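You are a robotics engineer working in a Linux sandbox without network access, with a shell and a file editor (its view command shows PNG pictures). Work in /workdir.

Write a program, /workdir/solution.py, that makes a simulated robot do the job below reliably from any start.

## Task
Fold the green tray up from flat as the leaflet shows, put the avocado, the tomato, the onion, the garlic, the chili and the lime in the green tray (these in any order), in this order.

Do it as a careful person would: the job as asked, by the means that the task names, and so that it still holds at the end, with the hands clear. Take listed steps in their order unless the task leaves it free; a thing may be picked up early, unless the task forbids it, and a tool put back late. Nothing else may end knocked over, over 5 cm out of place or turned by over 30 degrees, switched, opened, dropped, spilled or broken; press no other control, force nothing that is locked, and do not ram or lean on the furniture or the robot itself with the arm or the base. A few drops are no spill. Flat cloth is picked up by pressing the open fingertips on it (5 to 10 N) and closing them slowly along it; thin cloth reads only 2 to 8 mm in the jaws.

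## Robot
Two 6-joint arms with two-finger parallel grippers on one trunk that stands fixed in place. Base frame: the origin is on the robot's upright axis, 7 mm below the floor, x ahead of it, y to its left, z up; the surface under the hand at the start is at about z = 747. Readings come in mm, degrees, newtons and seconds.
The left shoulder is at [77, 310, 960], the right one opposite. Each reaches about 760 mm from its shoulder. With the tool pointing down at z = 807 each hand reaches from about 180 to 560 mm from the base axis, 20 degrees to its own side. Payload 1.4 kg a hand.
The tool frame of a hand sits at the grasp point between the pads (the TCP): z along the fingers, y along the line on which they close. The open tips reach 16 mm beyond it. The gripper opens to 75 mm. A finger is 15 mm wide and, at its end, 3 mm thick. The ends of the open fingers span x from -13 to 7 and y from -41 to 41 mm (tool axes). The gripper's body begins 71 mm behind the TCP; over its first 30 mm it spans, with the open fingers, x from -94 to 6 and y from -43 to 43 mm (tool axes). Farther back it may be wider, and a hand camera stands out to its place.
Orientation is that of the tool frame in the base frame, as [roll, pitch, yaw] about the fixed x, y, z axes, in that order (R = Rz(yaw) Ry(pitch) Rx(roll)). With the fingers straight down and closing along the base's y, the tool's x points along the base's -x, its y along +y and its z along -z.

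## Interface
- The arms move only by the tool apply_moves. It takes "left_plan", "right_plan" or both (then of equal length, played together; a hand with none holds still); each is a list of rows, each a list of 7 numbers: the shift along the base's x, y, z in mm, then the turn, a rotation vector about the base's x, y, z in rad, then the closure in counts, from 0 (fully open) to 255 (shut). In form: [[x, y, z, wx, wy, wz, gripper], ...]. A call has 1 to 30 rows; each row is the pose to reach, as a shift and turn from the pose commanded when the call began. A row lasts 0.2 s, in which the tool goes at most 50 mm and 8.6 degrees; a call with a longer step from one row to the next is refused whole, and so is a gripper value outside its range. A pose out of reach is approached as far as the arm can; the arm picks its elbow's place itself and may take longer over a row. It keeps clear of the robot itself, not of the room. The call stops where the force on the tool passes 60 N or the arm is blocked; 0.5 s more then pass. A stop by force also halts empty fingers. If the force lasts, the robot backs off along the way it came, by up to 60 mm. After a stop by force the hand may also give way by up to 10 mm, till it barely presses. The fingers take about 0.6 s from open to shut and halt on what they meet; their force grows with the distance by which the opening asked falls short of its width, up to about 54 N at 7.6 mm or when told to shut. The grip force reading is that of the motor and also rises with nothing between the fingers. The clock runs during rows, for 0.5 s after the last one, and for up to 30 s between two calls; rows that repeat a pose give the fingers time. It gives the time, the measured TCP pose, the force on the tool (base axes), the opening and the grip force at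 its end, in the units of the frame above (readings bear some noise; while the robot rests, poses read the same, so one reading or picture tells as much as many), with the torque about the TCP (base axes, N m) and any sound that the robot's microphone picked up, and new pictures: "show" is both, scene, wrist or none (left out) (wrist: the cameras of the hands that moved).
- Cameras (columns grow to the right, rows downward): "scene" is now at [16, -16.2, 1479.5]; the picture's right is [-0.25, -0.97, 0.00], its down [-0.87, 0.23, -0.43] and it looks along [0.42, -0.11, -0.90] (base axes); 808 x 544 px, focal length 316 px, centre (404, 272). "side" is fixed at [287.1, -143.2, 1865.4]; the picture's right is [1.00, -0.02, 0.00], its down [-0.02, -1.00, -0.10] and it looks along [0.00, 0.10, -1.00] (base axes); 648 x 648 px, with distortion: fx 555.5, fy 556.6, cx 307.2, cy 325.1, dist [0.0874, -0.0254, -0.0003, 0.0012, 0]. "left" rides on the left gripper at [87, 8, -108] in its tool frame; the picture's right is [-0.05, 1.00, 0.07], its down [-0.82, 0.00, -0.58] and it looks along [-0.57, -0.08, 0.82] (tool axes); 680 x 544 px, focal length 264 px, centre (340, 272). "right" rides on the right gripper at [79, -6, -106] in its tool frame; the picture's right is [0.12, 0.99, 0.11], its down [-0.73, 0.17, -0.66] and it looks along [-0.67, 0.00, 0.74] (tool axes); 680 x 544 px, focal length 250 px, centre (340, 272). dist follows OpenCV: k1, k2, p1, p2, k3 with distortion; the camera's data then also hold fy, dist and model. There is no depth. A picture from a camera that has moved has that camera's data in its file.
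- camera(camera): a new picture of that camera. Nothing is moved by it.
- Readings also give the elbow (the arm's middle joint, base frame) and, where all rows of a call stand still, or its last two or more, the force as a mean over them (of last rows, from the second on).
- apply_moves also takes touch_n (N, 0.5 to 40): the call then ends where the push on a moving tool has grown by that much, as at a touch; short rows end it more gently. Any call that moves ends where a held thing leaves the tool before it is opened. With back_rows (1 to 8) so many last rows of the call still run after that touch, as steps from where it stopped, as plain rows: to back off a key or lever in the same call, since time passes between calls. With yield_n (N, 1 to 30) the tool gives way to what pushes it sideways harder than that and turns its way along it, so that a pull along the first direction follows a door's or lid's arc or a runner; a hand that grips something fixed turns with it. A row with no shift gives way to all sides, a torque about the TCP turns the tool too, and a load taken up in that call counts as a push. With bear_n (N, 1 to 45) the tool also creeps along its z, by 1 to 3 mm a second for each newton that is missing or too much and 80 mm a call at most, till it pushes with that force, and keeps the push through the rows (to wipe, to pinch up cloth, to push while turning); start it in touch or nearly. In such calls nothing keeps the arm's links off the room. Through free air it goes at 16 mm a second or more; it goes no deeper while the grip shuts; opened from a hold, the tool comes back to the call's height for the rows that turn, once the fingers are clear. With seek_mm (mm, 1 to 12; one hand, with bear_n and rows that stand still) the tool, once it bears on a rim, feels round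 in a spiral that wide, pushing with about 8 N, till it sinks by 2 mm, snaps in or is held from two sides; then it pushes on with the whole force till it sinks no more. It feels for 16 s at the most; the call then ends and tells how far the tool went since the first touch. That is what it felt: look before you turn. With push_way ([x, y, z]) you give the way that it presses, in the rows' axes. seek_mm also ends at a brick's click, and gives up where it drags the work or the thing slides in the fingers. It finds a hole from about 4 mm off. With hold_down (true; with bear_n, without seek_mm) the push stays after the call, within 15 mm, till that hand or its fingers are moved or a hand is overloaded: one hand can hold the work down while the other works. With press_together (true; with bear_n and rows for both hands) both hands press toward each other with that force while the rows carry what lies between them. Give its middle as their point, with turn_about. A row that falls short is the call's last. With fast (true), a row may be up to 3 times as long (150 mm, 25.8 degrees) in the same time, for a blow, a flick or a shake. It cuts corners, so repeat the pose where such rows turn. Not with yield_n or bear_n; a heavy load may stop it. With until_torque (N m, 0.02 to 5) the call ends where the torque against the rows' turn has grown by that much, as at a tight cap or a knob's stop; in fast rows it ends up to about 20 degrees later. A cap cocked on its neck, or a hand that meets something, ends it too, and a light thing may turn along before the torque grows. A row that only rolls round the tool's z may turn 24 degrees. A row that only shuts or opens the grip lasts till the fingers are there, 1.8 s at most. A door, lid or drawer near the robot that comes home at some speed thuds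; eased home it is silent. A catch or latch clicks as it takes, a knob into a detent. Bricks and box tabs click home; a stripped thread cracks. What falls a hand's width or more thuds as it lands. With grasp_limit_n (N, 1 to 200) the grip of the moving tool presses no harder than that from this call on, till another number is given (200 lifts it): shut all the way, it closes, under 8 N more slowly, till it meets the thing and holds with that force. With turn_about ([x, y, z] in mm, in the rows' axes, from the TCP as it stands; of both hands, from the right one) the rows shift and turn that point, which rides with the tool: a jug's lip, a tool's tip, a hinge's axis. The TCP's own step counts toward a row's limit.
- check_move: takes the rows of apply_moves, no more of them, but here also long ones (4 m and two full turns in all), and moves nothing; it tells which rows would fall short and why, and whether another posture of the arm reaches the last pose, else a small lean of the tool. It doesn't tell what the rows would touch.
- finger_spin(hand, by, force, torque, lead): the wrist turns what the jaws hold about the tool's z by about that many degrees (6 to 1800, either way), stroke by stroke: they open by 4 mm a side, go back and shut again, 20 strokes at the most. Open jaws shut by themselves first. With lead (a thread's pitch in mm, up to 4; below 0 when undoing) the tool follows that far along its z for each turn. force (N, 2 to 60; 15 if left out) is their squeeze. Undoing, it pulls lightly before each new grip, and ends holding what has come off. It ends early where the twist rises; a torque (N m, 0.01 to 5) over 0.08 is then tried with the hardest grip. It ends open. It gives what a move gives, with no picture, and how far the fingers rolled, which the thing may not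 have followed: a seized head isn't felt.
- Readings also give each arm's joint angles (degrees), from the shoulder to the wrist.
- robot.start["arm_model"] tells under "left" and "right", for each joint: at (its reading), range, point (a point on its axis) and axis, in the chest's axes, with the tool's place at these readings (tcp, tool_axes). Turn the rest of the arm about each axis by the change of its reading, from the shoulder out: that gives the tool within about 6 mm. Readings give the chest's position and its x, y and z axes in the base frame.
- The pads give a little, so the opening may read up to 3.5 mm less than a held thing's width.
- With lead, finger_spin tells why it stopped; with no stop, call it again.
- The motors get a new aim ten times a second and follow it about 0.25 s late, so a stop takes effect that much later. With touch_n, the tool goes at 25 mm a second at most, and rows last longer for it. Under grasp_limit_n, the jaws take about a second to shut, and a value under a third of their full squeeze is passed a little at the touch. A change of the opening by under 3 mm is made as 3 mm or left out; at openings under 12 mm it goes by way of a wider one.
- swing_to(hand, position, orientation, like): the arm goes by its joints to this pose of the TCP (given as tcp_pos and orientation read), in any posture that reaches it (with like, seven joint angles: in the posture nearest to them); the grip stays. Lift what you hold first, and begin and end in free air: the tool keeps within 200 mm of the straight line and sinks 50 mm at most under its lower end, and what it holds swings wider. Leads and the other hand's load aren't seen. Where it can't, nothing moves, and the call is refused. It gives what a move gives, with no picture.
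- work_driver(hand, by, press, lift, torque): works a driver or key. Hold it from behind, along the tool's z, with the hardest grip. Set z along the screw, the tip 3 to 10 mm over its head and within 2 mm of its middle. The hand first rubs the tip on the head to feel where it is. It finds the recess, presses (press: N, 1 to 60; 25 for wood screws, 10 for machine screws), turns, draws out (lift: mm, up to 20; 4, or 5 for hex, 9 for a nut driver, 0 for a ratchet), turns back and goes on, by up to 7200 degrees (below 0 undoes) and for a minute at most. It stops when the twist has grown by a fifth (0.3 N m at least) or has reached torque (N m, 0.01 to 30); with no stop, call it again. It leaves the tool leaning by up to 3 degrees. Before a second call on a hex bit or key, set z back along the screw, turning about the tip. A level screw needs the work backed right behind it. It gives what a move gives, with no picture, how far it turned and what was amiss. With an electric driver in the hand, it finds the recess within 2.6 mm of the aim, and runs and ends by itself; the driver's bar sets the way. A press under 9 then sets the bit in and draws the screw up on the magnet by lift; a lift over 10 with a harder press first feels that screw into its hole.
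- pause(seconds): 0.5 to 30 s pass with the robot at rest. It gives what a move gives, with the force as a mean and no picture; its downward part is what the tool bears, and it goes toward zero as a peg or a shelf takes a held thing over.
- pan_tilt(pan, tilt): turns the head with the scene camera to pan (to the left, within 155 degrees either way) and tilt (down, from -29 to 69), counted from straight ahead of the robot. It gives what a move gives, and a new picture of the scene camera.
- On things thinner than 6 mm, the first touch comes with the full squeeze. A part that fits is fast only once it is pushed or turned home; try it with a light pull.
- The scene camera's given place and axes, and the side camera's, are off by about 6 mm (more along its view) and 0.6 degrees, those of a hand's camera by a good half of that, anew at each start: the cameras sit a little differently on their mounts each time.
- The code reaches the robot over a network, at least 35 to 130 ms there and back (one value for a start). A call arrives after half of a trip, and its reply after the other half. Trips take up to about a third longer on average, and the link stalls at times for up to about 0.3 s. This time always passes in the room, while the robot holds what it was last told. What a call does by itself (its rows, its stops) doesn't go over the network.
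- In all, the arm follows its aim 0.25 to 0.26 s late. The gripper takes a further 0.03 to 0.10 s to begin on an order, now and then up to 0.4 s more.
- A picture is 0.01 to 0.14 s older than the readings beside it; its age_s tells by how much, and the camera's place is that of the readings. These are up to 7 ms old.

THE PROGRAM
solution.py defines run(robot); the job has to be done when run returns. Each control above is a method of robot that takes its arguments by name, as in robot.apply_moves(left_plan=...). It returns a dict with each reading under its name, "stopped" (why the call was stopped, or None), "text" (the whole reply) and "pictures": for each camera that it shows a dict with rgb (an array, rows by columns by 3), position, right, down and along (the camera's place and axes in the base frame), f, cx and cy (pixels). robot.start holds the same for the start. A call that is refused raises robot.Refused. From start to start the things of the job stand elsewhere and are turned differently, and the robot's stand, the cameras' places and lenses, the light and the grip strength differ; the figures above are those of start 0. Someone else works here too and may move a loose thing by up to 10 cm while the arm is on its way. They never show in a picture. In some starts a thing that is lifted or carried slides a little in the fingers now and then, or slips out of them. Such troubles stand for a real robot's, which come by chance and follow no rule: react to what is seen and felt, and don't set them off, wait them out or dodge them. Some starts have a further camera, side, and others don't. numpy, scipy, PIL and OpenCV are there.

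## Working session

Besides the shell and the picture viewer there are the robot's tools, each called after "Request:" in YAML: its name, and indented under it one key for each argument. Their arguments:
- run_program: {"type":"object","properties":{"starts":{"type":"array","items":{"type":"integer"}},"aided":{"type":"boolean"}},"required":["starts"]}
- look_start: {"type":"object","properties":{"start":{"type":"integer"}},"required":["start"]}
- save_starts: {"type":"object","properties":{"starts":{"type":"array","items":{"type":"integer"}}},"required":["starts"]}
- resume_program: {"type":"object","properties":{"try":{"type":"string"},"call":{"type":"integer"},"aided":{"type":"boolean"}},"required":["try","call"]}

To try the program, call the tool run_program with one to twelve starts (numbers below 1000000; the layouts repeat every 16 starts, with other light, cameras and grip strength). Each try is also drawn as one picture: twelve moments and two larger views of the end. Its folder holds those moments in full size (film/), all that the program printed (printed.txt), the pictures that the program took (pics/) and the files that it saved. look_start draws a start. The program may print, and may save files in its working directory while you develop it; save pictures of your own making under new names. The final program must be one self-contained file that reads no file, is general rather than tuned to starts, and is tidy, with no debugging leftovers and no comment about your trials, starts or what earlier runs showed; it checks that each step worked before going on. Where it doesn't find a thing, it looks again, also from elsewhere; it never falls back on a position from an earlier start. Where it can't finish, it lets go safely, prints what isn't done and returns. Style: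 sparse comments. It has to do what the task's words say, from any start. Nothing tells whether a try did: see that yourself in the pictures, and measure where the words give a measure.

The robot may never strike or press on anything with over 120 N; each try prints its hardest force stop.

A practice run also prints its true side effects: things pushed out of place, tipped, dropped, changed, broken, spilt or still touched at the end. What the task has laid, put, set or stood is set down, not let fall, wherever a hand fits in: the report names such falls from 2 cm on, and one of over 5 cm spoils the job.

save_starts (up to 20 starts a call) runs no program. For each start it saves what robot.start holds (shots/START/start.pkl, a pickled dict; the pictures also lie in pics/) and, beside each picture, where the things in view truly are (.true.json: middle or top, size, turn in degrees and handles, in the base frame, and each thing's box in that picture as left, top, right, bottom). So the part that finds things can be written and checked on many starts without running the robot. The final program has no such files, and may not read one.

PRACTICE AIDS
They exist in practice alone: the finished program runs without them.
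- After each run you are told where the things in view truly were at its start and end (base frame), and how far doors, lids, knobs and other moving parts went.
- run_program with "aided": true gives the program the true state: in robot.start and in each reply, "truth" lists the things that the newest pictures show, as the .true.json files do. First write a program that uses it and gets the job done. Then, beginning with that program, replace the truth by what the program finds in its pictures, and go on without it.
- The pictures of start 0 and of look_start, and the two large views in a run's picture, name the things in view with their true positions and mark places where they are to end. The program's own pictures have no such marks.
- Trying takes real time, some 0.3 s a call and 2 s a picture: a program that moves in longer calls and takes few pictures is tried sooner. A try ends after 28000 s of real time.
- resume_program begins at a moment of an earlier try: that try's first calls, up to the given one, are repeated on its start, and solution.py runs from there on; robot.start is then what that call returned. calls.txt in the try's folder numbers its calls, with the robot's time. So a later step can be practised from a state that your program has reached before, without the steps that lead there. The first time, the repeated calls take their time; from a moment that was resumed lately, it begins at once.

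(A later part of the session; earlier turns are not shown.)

View /workdir/view/a.png

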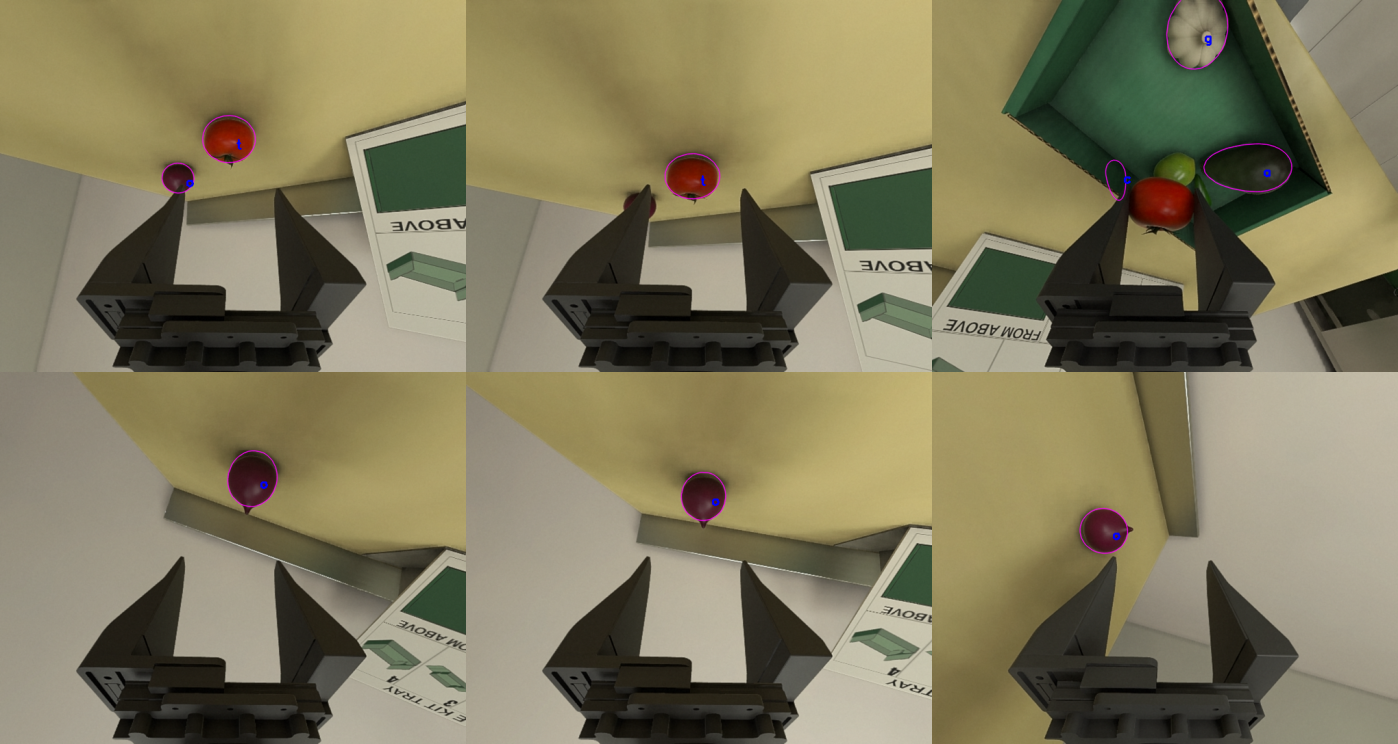

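```bash
cd /workdir && wc -l src/* dev/hook.py && cat src/50_scene.py
```

```text
   87 src/00_geom.py
   73 src/10_arm.py
   80 src/20_card.py
  317 src/30_est.py
  203 src/40_motion.py
  254 src/50_scene.py
  106 src/55_slide.py
  303 src/60_fold.py
  291 src/70_pick.py
   13 src/90_run.py
  125 dev/hook.py
 1852 total
# ---------------------------------------------------------------- the table and the things on it

# Longest radius, half width, height over width; redness and blueness beside the card's, brightness beside the table's.
KINDS = {'garlic': (23, 23, .8, (.47, .24, .1)), 'avocado': (56, 28, .95, (.36, 0, -1.05)),
         'tomato': (27, 27, .78, (1.35, -.25, -1)), 'onion': (26, 26, 1, (1.04, .4, -1.15)),
         'lime': (27, 23, .96, (.29, -.7, 0)), 'chili': (47, 12, .85, (0, -.36, -.4))}
TAPERED = {'avocado': (.6, 15), 'chili': (.45, 6)}  # length of the blunt end over that of the thin end; slope of the axis
DECK_HIDES = 210.  # up to this x the robot's own deck hides the table from the head
LEAFLET_UP = np.array([sin(30), 0, cos(30)])
LEAFLET = Solid([y * Y + v * LEAFLET_UP for y in (-214, 214) for v in (0, 306)] + box([190], (-214, 214), [0]))
LEAFLET_INK = np.array([y * Y + v * LEAFLET_UP for y, v in ((-128.5, 64), (25, 71), (155, 193))])


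def disc(radius):
    return cv2.getStructuringElement(cv2.MORPH_ELLIPSE, (2 * int(radius) + 1,) * 2)


def unlikeness(colours):
    return np.stack([norm((colours - np.float32(kind[3])) * np.float32([1, .7, .4])) for kind in KINDS.values()], -1)


def search_tray(belief, view):
    """Finds the tray, as far as it is folded, anywhere in a picture of the head camera."""
    level, pitch = belief.x[2], 6
    xs, ys = np.arange(-60, 1000, pitch), np.arange(-750, 751, pitch)
    plane = np.reshape(box(xs, ys, [level]), (len(xs), len(ys), 3))
    red = sample(view.colour[..., 0], view.project(plane))
    card = np.percentile(red[40:-50, 60:-60], 8)
    green = (np.clip((card + .24 - red) / .1, -1, 1) * view.shows(plane)).astype(np.float32)
    best = -np.inf, None
    for yaw in range(-90, 90, 2):
        shape = np.zeros((101, 101), np.uint8)
        for solid in panel_solids(pose_panels(belief.x[:3], turn(yaw * Z), belief.x[belief.FOLD])):
            flat = (view.on_level(view.project(solid.points), level) - belief.x[:3])[:, 1::-1] / pitch + 50
            cv2.fillConvexPoly(shape, cv2.convexHull(flat.round().astype(np.int32)), 1)
        pattern = 2 * shape.astype(np.float32) - cv2.dilate(shape, disc(5))
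        _, score, _, (col, row) = cv2.minMaxLoc(cv2.matchTemplate(green, pattern, cv2.TM_CCORR))
        best = max(best, (score / abs(pattern).sum(), (xs[row + 50], ys[col + 50], yaw)))
    if best[0] > .4:
        belief.forget(belief.TRAY[[0, 1, 3]], [25, 25, 6], best[1])
    return best[0] > .4


def find_leaflet(view, level):
    """The leaflet's board, placed by its three dark green drawings."""
    ink = cv2.erode((view.colour[..., 0] < view.card[0] + .24).astype(np.uint8), disc(1))
    _, _, stats, centres = cv2.connectedComponentsWithStats(ink)
    areas = stats[:, cv2.CC_STAT_AREA] * (stats[:, cv2.CC_STAT_AREA] < 5000)
    triples = np.reshape(list(itertools.permutations(centres[areas >= max(60, np.sort(areas)[-12:][0])], 3)), (-1, 3, 2))
    seen = view.on_level(triples, level + LEAFLET_INK[:, 2:]) @ [1, 1j, 0]
    drawn = LEAFLET_INK @ [1, 1j, 0]
    spin = np.exp(1j * np.angle(seen @ np.conj(drawn - drawn.mean())))
    feet = seen - spin[:, None] * drawn
    error = feet.std(1) + 100 * (spin.real < .3)
    if error.min(initial=np.inf) < 15:
        foot = feet[error.argmin()].mean()
        return LEAFLET.placed(np.array([foot.real, foot.imag, level]), turn(np.angle(spin[error.argmin()], deg=True) * Z))


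def find_table_edge(belief, view):
    """The table's near edge as a direction into the table and a distance along that."""
    origin, card = belief.x[:3], view.cover(panel_solids(belief.panels()), 12).astype(np.float32)
    along, edges = np.arange(-400, 401, 10.), [(.06, X, DECK_HIDES)]
    for yaw in np.arange(-35, 35.1, .5):
        inward, sideways, _ = turn(yaw * Z).T
        points = origin - np.arange(90, 300, 2.)[:, None, None] * inward + along[:, None] * sideways
        uv = view.project(points)
        colours, plain = sample(view.colour, uv), ((sample(card, uv) == 0) & (points[..., 0] > DECK_HIDES))[2:-2]
        steps = np.sort(np.where(plain, norm(colours[4:] - colours[:-4]), 9), axis=1)
        step = steps[np.arange(len(steps)), plain.sum(1) // 4] * (plain.sum(1) > 25)
        edges.append((step.max(), inward, points[2 + step.argmax(), 0] @ inward))
    return max(edges, key=lambda e: e[0])[1:]


class Thing:
    """A vegetable, taken as two half ellipsoids that meet where it is widest."""

    def __init__(self, name, centre, axes, radii, doubt=0.):
        self.name, self.centre, self.axes, self.radii, self.doubt = name, centre, axes, radii, doubt
        self.blunt = radii * [TAPERED.get(name, [1])[0], 1, 1]

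    def placed(self, p, R):
        return Thing(self.name, p + R @ self.centre, R @ self.axes, self.radii)

    def seen_from(self, p, R):
        return self.placed(-p @ R, R.T)

    def radii_towards(self, local):
        return np.where(local[..., :1] < 0, self.blunt, self.radii)

    def extent(self, direction):
        local = direction @ self.axes
        return norm(local * self.radii_towards(local))

    def surface(self):
        return self.centre + BALL * self.radii_towards(BALL) @ self.axes.T

    def gap(self, points):
        local = (points - self.centre) @ self.axes
        return norm(local) * (1 - 1 / (norm(local / self.radii_towards(local)) + 1e-9))

    def graze(self, eye, rays):
        """By how much each ray misses the surface."""
        start, way, misses = (eye - self.centre) @ self.axes, rays @ self.axes, []
        for radii in (self.radii, self.blunt):
            nearest = start - way * (way @ (start / radii ** 2) / norm(way / radii) ** 2)[:, None]
            scaled = nearest / self.radii_towards(nearest)
            misses.append((norm(scaled) - 1) / norm(unit(scaled) / self.radii_towards(nearest)))
        return np.min(misses, axis=0)


def fit_thing(view, name, outline, middle, level, spread):
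    """Fits a kind of thing to an outline. spread: how unsure the table's level is."""
    (a, b, ratio, _), slope = KINDS[name], turn(TAPERED.get(name, (1, 0))[1] * Y)
    rays, at = view.rays(outline), view.on_level(middle, level + b * ratio)
    spread = np.hypot(spread, max(norm(at - view.eye) - 130, 0) / 16) if view.name in HANDS else .5
    yaw = np.angle((((view.on_level(outline, at[2]) - at) @ [1, 1j, 0]) ** 2).sum(), deg=True) / 2

    def thing(shape):
        radii = np.exp(shape[[3, 4, 4]]) * [a, b, b * ratio]
        return Thing(name, np.array([*shape[:2], level + spread * shape[5] + radii[2]]), turn(shape[2] * Z) @ slope, radii)

    def misfit(shape):
        guess, usual = thing(shape), (14 * shape[3], 14 * shape[4], 25 * (shape[3] - shape[4]), sin(shape[2] - yaw) / 2, shape[5])
        return np.r_[np.arcsinh(guess.graze(view.eye, rays) * norm(at - view.eye) / norm(guess.centre - view.eye) / 1.5), usual]

    fits = [least_squares(misfit, [*at[:2], start, .02, 0, 0], x_scale=[1, 1, 5, .03, .03, .3], max_nfev=30, ftol=1e-4)
            for start in (yaw, yaw + 180)[:1 + (name in TAPERED)]]
    fit = min(fits, key=lambda f: f.cost)
    found = thing(fit.x)
    found.doubt = np.mean(abs(fit.fun[:-5])) / 2 + 2 * abs(fit.x[3:5]).sum()
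    return found


def in_tray(belief, points, margin=0):
    origin, axes = belief.tray()
    return (abs((points - origin) @ axes)[..., :2] < INSIDE - margin).all(-1)


class Tabletop:
    """A picture, prepared for finding vegetables on the table and in the folded tray."""

    def __init__(self, view, belief, leaflet):
        self.view, self.level = view, belief.x[2]
        uv = np.stack(np.meshgrid(*map(np.arange, view.size)), -1)
        card, self.hidden = view.cover(panel_solids(belief.panels()), 3), view.cover(view.robot + [leaflet] * bool(leaflet), 5)
        self.colour = view.colour - np.float32([*view.card[:2], 0])
        self.grain = 3 if view.name in HANDS else 1
        table = self.table_colour(view.on_level(uv[::4, ::4], self.level) - belief.x[:3], ~(card | self.hidden)[::4, ::4])
        tray = in_tray(belief, view.on_level(uv, self.level + WALL), 3) & belief.finished
        change = np.where(tray[..., None], self.colour * np.float32([1, 1, 0]), self.colour - table)
        self.hidden |= card & ~tray
        self.colour = np.maximum(self.colour - table * np.float32(Z), np.float32([-9, -.8, -1.3]))
        self.bare = norm(cv2.blur(change, (3, 3)) * [1, 1, .3]) < .12
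        self.bold = norm(change * [1, 1, .3]) > .21
        unlike = unlikeness(cv2.GaussianBlur(self.colour, (0, 0), self.grain))
        pale = (cv2.blur(change @ np.float32([0, 1.4, .6]), (3, 3)) > .07) & (change[..., 2] > -.5)
        pale = np.where(tray, self.bold & (unlike.argmin(-1) == 0), pale)
        self.masks = [pale, self.bold] + [self.bold & (unlike[..., 1:].argmin(-1) == k) & ~(pale & tray) for k in range(5)]

    def table_colour(self, spots, plain):
        """The colour that the bare table would have at each pixel."""
        small = self.colour[::4, ::4]
        plain = plain & (abs(spots[..., 0] - 150) < 450) & (abs(spots[..., 1]) < 800)
        sure = plain & (abs(spots[..., 0] - 180) < 280) & (abs(spots[..., 1]) < 520)
        table = usual = np.median(small[sure] if sure.sum() > 300 else small.reshape(-1, 3), axis=0)
        for tolerance, span in ((.1, 4), (.06, 2.5)):
            weights = (plain & (norm((small - table) * [1, 1, .35]) < tolerance)).astype(np.float32)[..., None]
            sums = cv2.GaussianBlur(np.dstack([(small - usual) * weights, weights]), (0, 0), span * (1 + self.grain))
            table = usual + sums[..., :3] / (sums[..., 3:] + .01)
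        return cv2.resize(table, tuple(self.view.size))

    def outlines(self):
        """The outlines of whatever stands out, both whole and split by colour."""
        for mask in self.masks:
            core = (mask & ~self.hidden).astype(np.uint8)
            core = cv2.morphologyEx(cv2.morphologyEx(core, cv2.MORPH_CLOSE, disc(self.grain)), cv2.MORPH_OPEN, disc(self.grain))
            core |= cv2.dilate(core, disc(2)) & (mask if mask is self.masks[0] else self.bold) & ~self.hidden
            for contour in cv2.findContours(core, cv2.RETR_LIST, cv2.CHAIN_APPROX_NONE)[0]:
                yield contour[::max(1, len(contour) // 50), 0], -cv2.contourArea(contour, oriented=True)

    def candidates(self, level, spread):
        view = self.view
        for outline, area in self.outlines():
            middle = outline.mean(0)
            at, outward = view.on_level(middle, self.level + 20), unit(outline - middle)
            scale = view.f / ((at - view.eye) @ view.axes[:, 2])
            if not (0 < scale < 4 and 200 < area / scale ** 2 < 12000 and 120 < at[0] < 950 and abs(at[1]) < 900):
                continue
            beside, ring = (tuple(np.clip(outline + r * outward + .5, 0, view.size - 1).astype(int).T[::-1]) for r in (2.5, 14 * scale))
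            free = view.inside(outline) & ~self.hidden[beside] & ~self.bold[beside]
            bare = (self.bare[ring] & ~self.hidden[ring]).sum() / max((~self.hidden[ring]).sum(), 1)
            unlike = unlikeness(np.median(sample(self.colour, (outline + middle) / 2), axis=0))
            for name, amiss in zip(KINDS, unlike):
                if free.mean() > .3 and bare > .3 and amiss < min(unlike.min() + .6, 1):
                    thing = fit_thing(view, name, (outline + .3 * outward)[free], middle, level, spread)
                    thing.doubt += 1 - bare + .5 * (1 - free.mean()) + 1.5 * amiss
                    yield thing


def identify(body, view, level=None):
    """The vegetables in a picture, by name. Of two likely ones, that nearer to where it was last seen counts."""
    belief, found = body.belief, {}
    candidates = list(Tabletop(view, belief, body.leaflet).candidates(level or belief.x[2], 1 if level else 4))
    for thing in candidates:
        thing.doubt += 3 * (thing.name not in body.lifted and in_tray(belief, thing.centre))
        if last := body.things.get(thing.name):
            thing.doubt += min(norm(thing.centre - last.centre) / 150, 1.2 if thing.name in body.packed else .3)
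        thing.doubt += sum(norm(thing.centre - spot) < 40 for spot in body.empty_spots)
    for thing in sorted(candidates, key=lambda t: t.doubt):
        if thing.doubt < 2.8 and all(min(other.gap(thing.centre), thing.gap(other.centre)) > 2 for other in found.values()):
            found.setdefault(thing.name, thing)
    return found


def head_views(body):
    """Turns the head to ever other views of the table, with the arms out of the way."""
    body.park()
    for pan, tilt, reach in ((0, 62, None), (25, 55, (230, 620)), (-25, 55, (420, 650))):
        for arm in body.arms.values() if reach else ():
            arm.use(WORLD).to([reach[0], reach[1] * arm.side, body.belief.x[2] + 230], DOWN)
        body.call('pan_tilt', pan=pan, tilt=tilt)
        yield body.view('scene')


def sight_tray(belief, view):
    return belief.update(view, 3) or search_tray(belief, view) and belief.update(view)


def find_tray(body):
    for view in head_views(body):
        if search_tray(body.belief, view) and body.belief.update(view):
            return
    raise Failed('the tray was not found')


def survey(body):
    """Finds the tray, the leaflet, the table's edge and the vegetables."""
    belief, found = body.belief, {}
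    for view in head_views(body):
        sight_tray(belief, view)
        body.leaflet = find_leaflet(view, belief.x[2]) or body.leaflet
        body.table_edge = body.table_edge or find_table_edge(belief, view)
        found.update({n: thing for n, thing in identify(body, view).items() if n not in found or thing.doubt < found[n].doubt})
        if body.leaflet and all(n in body.packed or n in found and found[n].doubt < 2 for n in KINDS):
            break
    for name, thing in found.items():
        if in_tray(belief, thing.centre):
            body.packed[name] = thing.seen_from(*belief.tray())
        else:
            body.packed.pop(name, None)
    body.things = {**{n: thing.placed(*belief.tray()) for n, thing in body.packed.items()}, **found}
```

```bash
cd /workdir && cat src/70_pick.py src/90_run.py
```

```text
# ---------------------------------------------------------------- packing

SQUEEZE = {'tomato': 5, 'chili': 6, 'garlic': 8, 'lime': 8, 'onion': 10, 'avocado': 10}
PAD = np.array([-6, 0, -4.])  # the middle of the pads
CARRY = 104.  # height of a carried thing's middle
WALL_POINTS = np.array(box((-85, 85), range(-130, 131, 10), (20, 38, 55)) + box(range(-80, 81, 10), (-135, -125, 125, 135), (20, 38, 55)), float)
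Hold = namedtuple('Hold', 'cost at R point width')  # point: where the thing's middle lies in the hand


def hand_shape(arm, width):
    return hand_solids(*WORLD, width)[:4] + [LENS.placed(arm.lens, np.eye(3))]


def hand_gap(shape, p, R, points):
    local = (points - p) @ R
    return min(solid.gap(local).min(initial=99) for solid in shape)


def lowest(shape, R):
    return min((solid.points @ R[2]).min() for solid in shape)


def crowded(gap, wanted):
    return max(wanted - gap, 0) ** 2 / 8


def obstacles(body, but):
    origin, axes = body.belief.tray()
    others = [t for n, t in body.things.items() if n != but and n not in body.packed] + [t.placed(origin, axes) for t in body.packed.values()]
    return np.vstack([origin + WALL_POINTS @ axes.T] + [t.surface() for t in others])


def way_out(body, arm, hold):
    """The places and orientations by which a thing is lifted and drawn out in front of the leaflet."""
    level = body.belief.x[2]
    above = np.array([*(hold.at - 75 * hold.R[:, 2])[:2], level + CARRY - min(hold.R[2] @ (arm.lens - hold.point), 0)])
    clear = np.array([np.clip(above[0], 330, 390), above[1], level + CARRY])
    return (above, hold.R), (clear, arm.reaching(clear))


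def leaflet_gap(body, arm, hold, shape):
    if not body.leaflet:
        return np.inf
    (above, R), (clear, upright) = way_out(body, arm, hold)
    poses = [(hold.at, R)] + [(above + t * (clear - above), turn(t * turn_of(upright @ R.T)) @ R) for t in (0, .25, .5)]
    corners, hand = body.leaflet.points, np.vstack([solid.points for solid in shape]) - hold.point
    frame = np.vstack([np.linspace(corners[i], corners[i + 1], 20) for i in (0, 2)])
    return min(min(body.leaflet.gap(at + hand @ R.T).min(), hand_gap(shape, at - R @ hold.point, R, frame)) for at, R in poses)


def plan_grasp(body, arm, thing, like=None):
    """The most upright grasp across the thing that is within reach and clear of everything else."""
    out, points, options = unit((thing.centre - arm.shoulder) * [1, 1, 0]), obstacles(body, thing.name), []
    points = points[norm(points - thing.centre) < 260]
    heading = np.degrees(np.arctan2(out[1], out[0]))
    for lean, swerve, spin in itertools.product([*range(0, 48, 4), *range(48, 70, 2)], (0, 25, -25, 60, -60), range(-100, 101, 10)):
        R = turn(lean * np.cross(turn(swerve * Z) @ out, Z)) @ turn((heading + spin) * Z) @ DOWN
        askew = abs(R[:, 1] @ thing.axes[:, 0]) * ((thing.radii[0] + thing.blunt[0]) / 2 - thing.radii[1])
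        change = 0 if like is None else min(norm(turn_of(R @ like.T)) / 10, 2)
        if lean or not swerve:
            options.append((lean / 5 + askew ** 2 / 4 + 25 * R[2, 1] ** 2 + (spin / 70) ** 2 + change, R))
    best = Hold(90, *[None] * 4)
    arm.use(WORLD)
    for base, R in sorted(options, key=lambda o: o[0]):
        if base >= best.cost:
            break
        if arm.joints(thing.centre, R, 8 * Z)[1] < 4:
            continue
        span = 2 * max(thing.extent(R[:, 1]), thing.extent(-R[:, 1]))
        for play, depth in itertools.product((26, 14), (0, 4, 8)):
            width = min(span + play, OPEN)
            shape, p = hand_shape(arm, width), thing.centre - R @ (PAD + depth * Z)
            p[2] = max(p[2], thing.centre[2] - thing.radii[2] + 2 - lowest(shape, R))
            hold = Hold(0, thing.centre, R, (thing.centre - p) @ R, width)
            cost = (base + depth ** 2 / 10 + crowded(width - span, 20) + crowded(-hold.point[0], 3) + crowded(-hold.point[2], -9) * 4
                    + crowded(arm.joints(p, R, 0 * Z)[1], 12) + crowded(hand_gap(shape, p, R, points), 10))
            if cost < best.cost:
                cost += crowded(leaflet_gap(body, arm, hold, shape), 25) / 2
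                best = min(best, hold._replace(cost=cost), key=lambda h: h.cost)
    return best if best.at is not None else None


def plan_place(arm, held, width, others):
    """Where and how to set a held thing down, in the tray's frame. Each hand fills the tray from its own end."""
    shape, points = hand_shape(arm, width), np.vstack([WALL_POINTS] + [t.surface() for t in others])
    spots, options = np.array(box(range(-60, 61, 6), range(-100, 101, 8), [0]), float), []
    for yaw, lean in itertools.product(range(-30, 121, 30), (0, 14, 28)):
        R = turn(lean * np.cross(unit([3, -arm.side, 0]), Z)) @ turn(-arm.side * yaw * Z) @ DOWN
        thing = held.placed(-R @ held.centre, R)
        places = spots + (CARD + thing.extent(Z)) * Z
        gaps = [INSIDE @ abs(way[:2]) - places @ way - thing.extent(way) for way in (X, Y, -X, -Y)]
        for other in others:
            away = (places - other.centre) * [1, 1, 0]
            gaps.append(norm(away) - other.extent(unit(away)) - thing.extent(-unit(away)))
        costs = (np.maximum(10 - np.array(gaps), 0) ** 2).sum(0) / 8 + lean / 5 - (arm.side * places[:, 1] + abs(places[:, 0])) / 12
        options += [(cost, at, R) for cost, at in zip(costs, places)]
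    best = Hold(np.inf, *[None] * 4)
    arm.use()
    for base, at, R in sorted(options, key=lambda o: o[0]):
        if base >= best.cost:
            break
        cost = base + crowded(hand_gap(shape, at - R @ held.centre, R, points), 8)
        if cost < best.cost and arm.joints(at, R, held.centre)[1] > 8:
            best = Hold(cost, at, R, held.centre, width)
    if best.at is None:
        raise Failed('the tray is out of reach')
    return best


class Errand:
    """Takes one thing from the table to the tray."""

    def __init__(self, body, thing):
        self.body, self.thing, self.name, self.views = body, thing, thing.name, []
        self.arm = body.arms[1 if thing.centre[1] > 0 else -1]
        self.hold, self.held = plan_grasp(body, self.arm, thing), None

    def holding(self):
        return self.arm.width == 0 and self.arm.opening() > 10

    def locate(self, level=None):
        """Finds the thing in the hand camera's picture. From too low down, an earlier picture has to do."""
        body, (p, R) = self.body, self.arm.tool()
        if (p + R @ self.arm.lens)[2] > body.belief.x[2] + 68:
            self.views.insert(0, body.view(self.arm.hand))
        for view in self.views[:2 if level else 1]:
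            seen = identify(body, view, level)
            if self.name in seen:
                body.things.update({name: thing for name, thing in seen.items() if name == self.name or thing.doubt < 1.3})
                moved, self.thing = norm((seen[self.name].centre - self.thing.centre)[:2]), seen[self.name]
                self.thing.centre[2] = (level or body.belief.x[2]) + self.thing.radii[2]
                return moved
        body.empty_spots.append(self.thing.centre)
        raise Failed('the %s is no longer in sight' % self.name)

    def replan(self, level=None):
        """Looks at the thing and plans its grasp anew. Tells whether that is much the same as before."""
        moved, before = self.locate(level), self.hold
        self.hold = plan_grasp(self.body, self.arm, self.thing, before.R)
        if not self.hold:
            raise Failed('there is no room to grasp the %s' % self.name)
        return moved < 20 and norm(turn_of(self.hold.R @ before.R.T)) < 25

    def lower(self, at, way, beyond=0):
        """Comes the last bit of the way and presses on a little. Tells whether nothing stopped it early."""
        arm = self.arm
        arm.to(at - way, step=15)
        aim = at + np.clip(at - way - arm.where(), -4, 4) * [1, 1, 0]
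        arm.add(aim, step=6)
        return not arm.to(aim - beyond * Z, step=4, touch_n=12) or norm(arm.where() - at) < 16

    def feel_table(self, at):
        """Presses the fingertips down from a place just over the table, which tells its level as this arm reads it."""
        arm = self.arm
        for depth in (7, 12, 17, 22):
            arm.to(at - depth * Z, step=4)
            if arm.force()[2] > 5:
                break
        p, R = arm.tool()
        return p[2] + lowest(hand_shape(arm, arm.width)[:2], R)

    def feel_short(self):
        """Does so a little short of the thing, for a hand that has to lean too far to do it astride the thing."""
        arm, hold = self.arm, self.hold
        ahead, level = unit(hold.R[:, 2] * [1, 1, 0]), self.body.belief.x[2]
        at = np.r_[(hold.at - (self.thing.extent(ahead) + 45) * ahead)[:2], level + 2]
        arm.to(at + 50 * Z, turn(38 * np.cross(ahead, Z)) @ DOWN, TIP)
        self.lower(at, -20 * Z)
        level = self.feel_table(at)
        arm.to(at + 50 * Z, step=15)
        return level

    def leans_far(self):
        shape = hand_shape(self.arm, self.hold.width)
        return lowest(shape[2:], self.hold.R) < lowest(shape[:2], self.hold.R) + 15

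    def close_in(self):
        """Comes nearer look by look, and starts from above again where the thing has moved."""
        body, arm, level = self.body, self.arm, None
        clear, upright = way_out(body, arm, self.hold)[1]
        arm.use(WORLD).to(clear + 30 * Z, upright, self.hold.point, width=OPEN, grasp_limit_n=200)
        for _ in range(5):
            above, R = way_out(body, arm, self.hold)[0]
            arm.to(above, R, self.hold.point)
            if not self.replan(level):
                continue
            if self.leans_far() and not level:
                level = self.feel_short()
                continue
            arm.to(self.hold.at - 52 * self.hold.R[:, 2], self.hold.R, self.hold.point, width=self.hold.width, step=15)
            if self.replan(level):
                return
            arm.to(above)
        raise Failed('the %s does not lie still' % self.name)

    def grasp(self):
        body, arm, hold = self.body, self.arm, self.hold
        arm.R, arm.point, arm.width = hold.R, hold.point, hold.width
        if not self.lower(hold.at, 48 * hold.R[:, 2]):
            raise Failed('something is in the way at the %s' % self.name)
        if not self.leans_far() and self.locate(self.feel_table(hold.at)) > 24:
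            raise Failed('the %s has moved' % self.name)
        at, self.hold = self.thing.centre, hold._replace(at=self.thing.centre)
        arm.to(at, step=5)
        short = np.clip(at - arm.where(), -3, [3, 3, 0])
        if norm(short) > 2:
            arm.to(at + short, step=5)
        arm.grip(0, SQUEEZE[self.name])
        body.call('pause', seconds=1)
        if arm.opening() < 1.5 * KINDS[self.name][1] - 6:
            arm.grip(hold.width, 200)
            raise Failed('the jaws missed the %s' % self.name)
        self.held = self.thing.seen_from(*arm.tool())
        self.held.centre[1] = 0
        body.lifted.add(self.name)
        arm.add(at + 15 * Z, step=8)
        for at, R in way_out(body, arm, self.hold):
            arm.to(at, R, step=18)

    def sight_tray(self):
        """Carries the thing over the tray and makes sure where that stands."""
        body, arm, belief = self.body, self.arm, self.body.belief
        for _ in range(3):
            arm.use().to([30, 10 * arm.side, CARRY], turn(-45 * arm.side * Z) @ DOWN, self.held.centre, step=20)
            if not body.look(arm.hand, 4).fits and not sight_tray(belief, body.view('scene')):
                break
            if not strayed(belief, arm.frame):
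                return
        raise Failed('the tray was not found')

    def release(self, hold):
        arm = self.arm
        arm.to(arm.where() + Z * (arm.force()[2] > 5), step=5)
        kept = self.holding()
        arm.grip(hold.width, SQUEEZE[self.name])
        arm.to(hold.at - 45 * hold.R[:, 2], step=10)
        return kept

    def deliver(self):
        body, arm, others = self.body, self.arm, list(self.body.packed.values())
        for _ in range(3):
            if self.holding():
                self.sight_tray()
            if not self.holding():
                raise Failed('the %s slipped out of the fingers' % self.name)
            spot = plan_place(arm, self.held, min(arm.opening() + 11, OPEN), others)
            others.append(self.held.placed(spot.at - spot.R @ spot.point, spot.R))
            arm.to([*spot.at[:2], CARRY], spot.R, spot.point, step=20)
            if self.lower(spot.at, (spot.at[2] - CARRY + 10) * Z, 5):
                if self.release(spot):
                    body.packed[self.name] = others[-1]
                    body.things[self.name] = others[-1].placed(*body.belief.tray())
                return
            arm.to([*spot.at[:2], CARRY], step=15)
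        raise Failed('there is no room in the tray for the %s' % self.name)

    def put_back(self):
        arm, hold = self.arm, self.hold
        arm.rise(CARRY - 15)
        for at, R in way_out(self.body, arm, hold)[::-1]:
            arm.to(at, R, hold.point, step=18)
        self.lower(hold.at, -20 * Z, 5)
        self.release(hold)

    def run(self):
        try:
            self.close_in()
            self.grasp()
            self.deliver()
        except Failed as trouble:
            print('Looking again: %s.' % trouble)
            self.arm.queue = []
            if self.holding():
                self.put_back()


def pack(body):
    """Packs the things one by one, the large and the easy ones first."""
    tries, body.empty_spots = dict.fromkeys(KINDS, 0), []
    survey(body)
    while len(body.packed) < len(KINDS):
        errands = [Errand(body, thing) for name, thing in body.things.items() if name not in body.packed and tries[name] < 4]
        errands = [errand for errand in errands if errand.hold]
        if not errands:
            raise Failed('the rest was not found or could not be taken')
        errand = min(errands, key=lambda e: e.hold.cost + 8 * tries[e.name] - e.thing.radii[0] / 3)
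        tries[errand.name] += 1
        errand.run()
        survey(body)


def run(robot):
    body = Body(robot)
    try:
        fold_tray(body)
        persist(pack, body)
    except Exception as trouble:
        print('Stopped: %s.' % trouble)
    try:
        body.let_go()
    except Exception as trouble:
        print('The hands may not be clear: %s.' % trouble)
    undone = ['folding the tray'] * (not body.belief.finished) + ['packing the ' + name for name in KINDS if name not in body.packed]
    print('Not done: %s.' % ', '.join(undone) if undone else 'The tray is folded and packed.')
```

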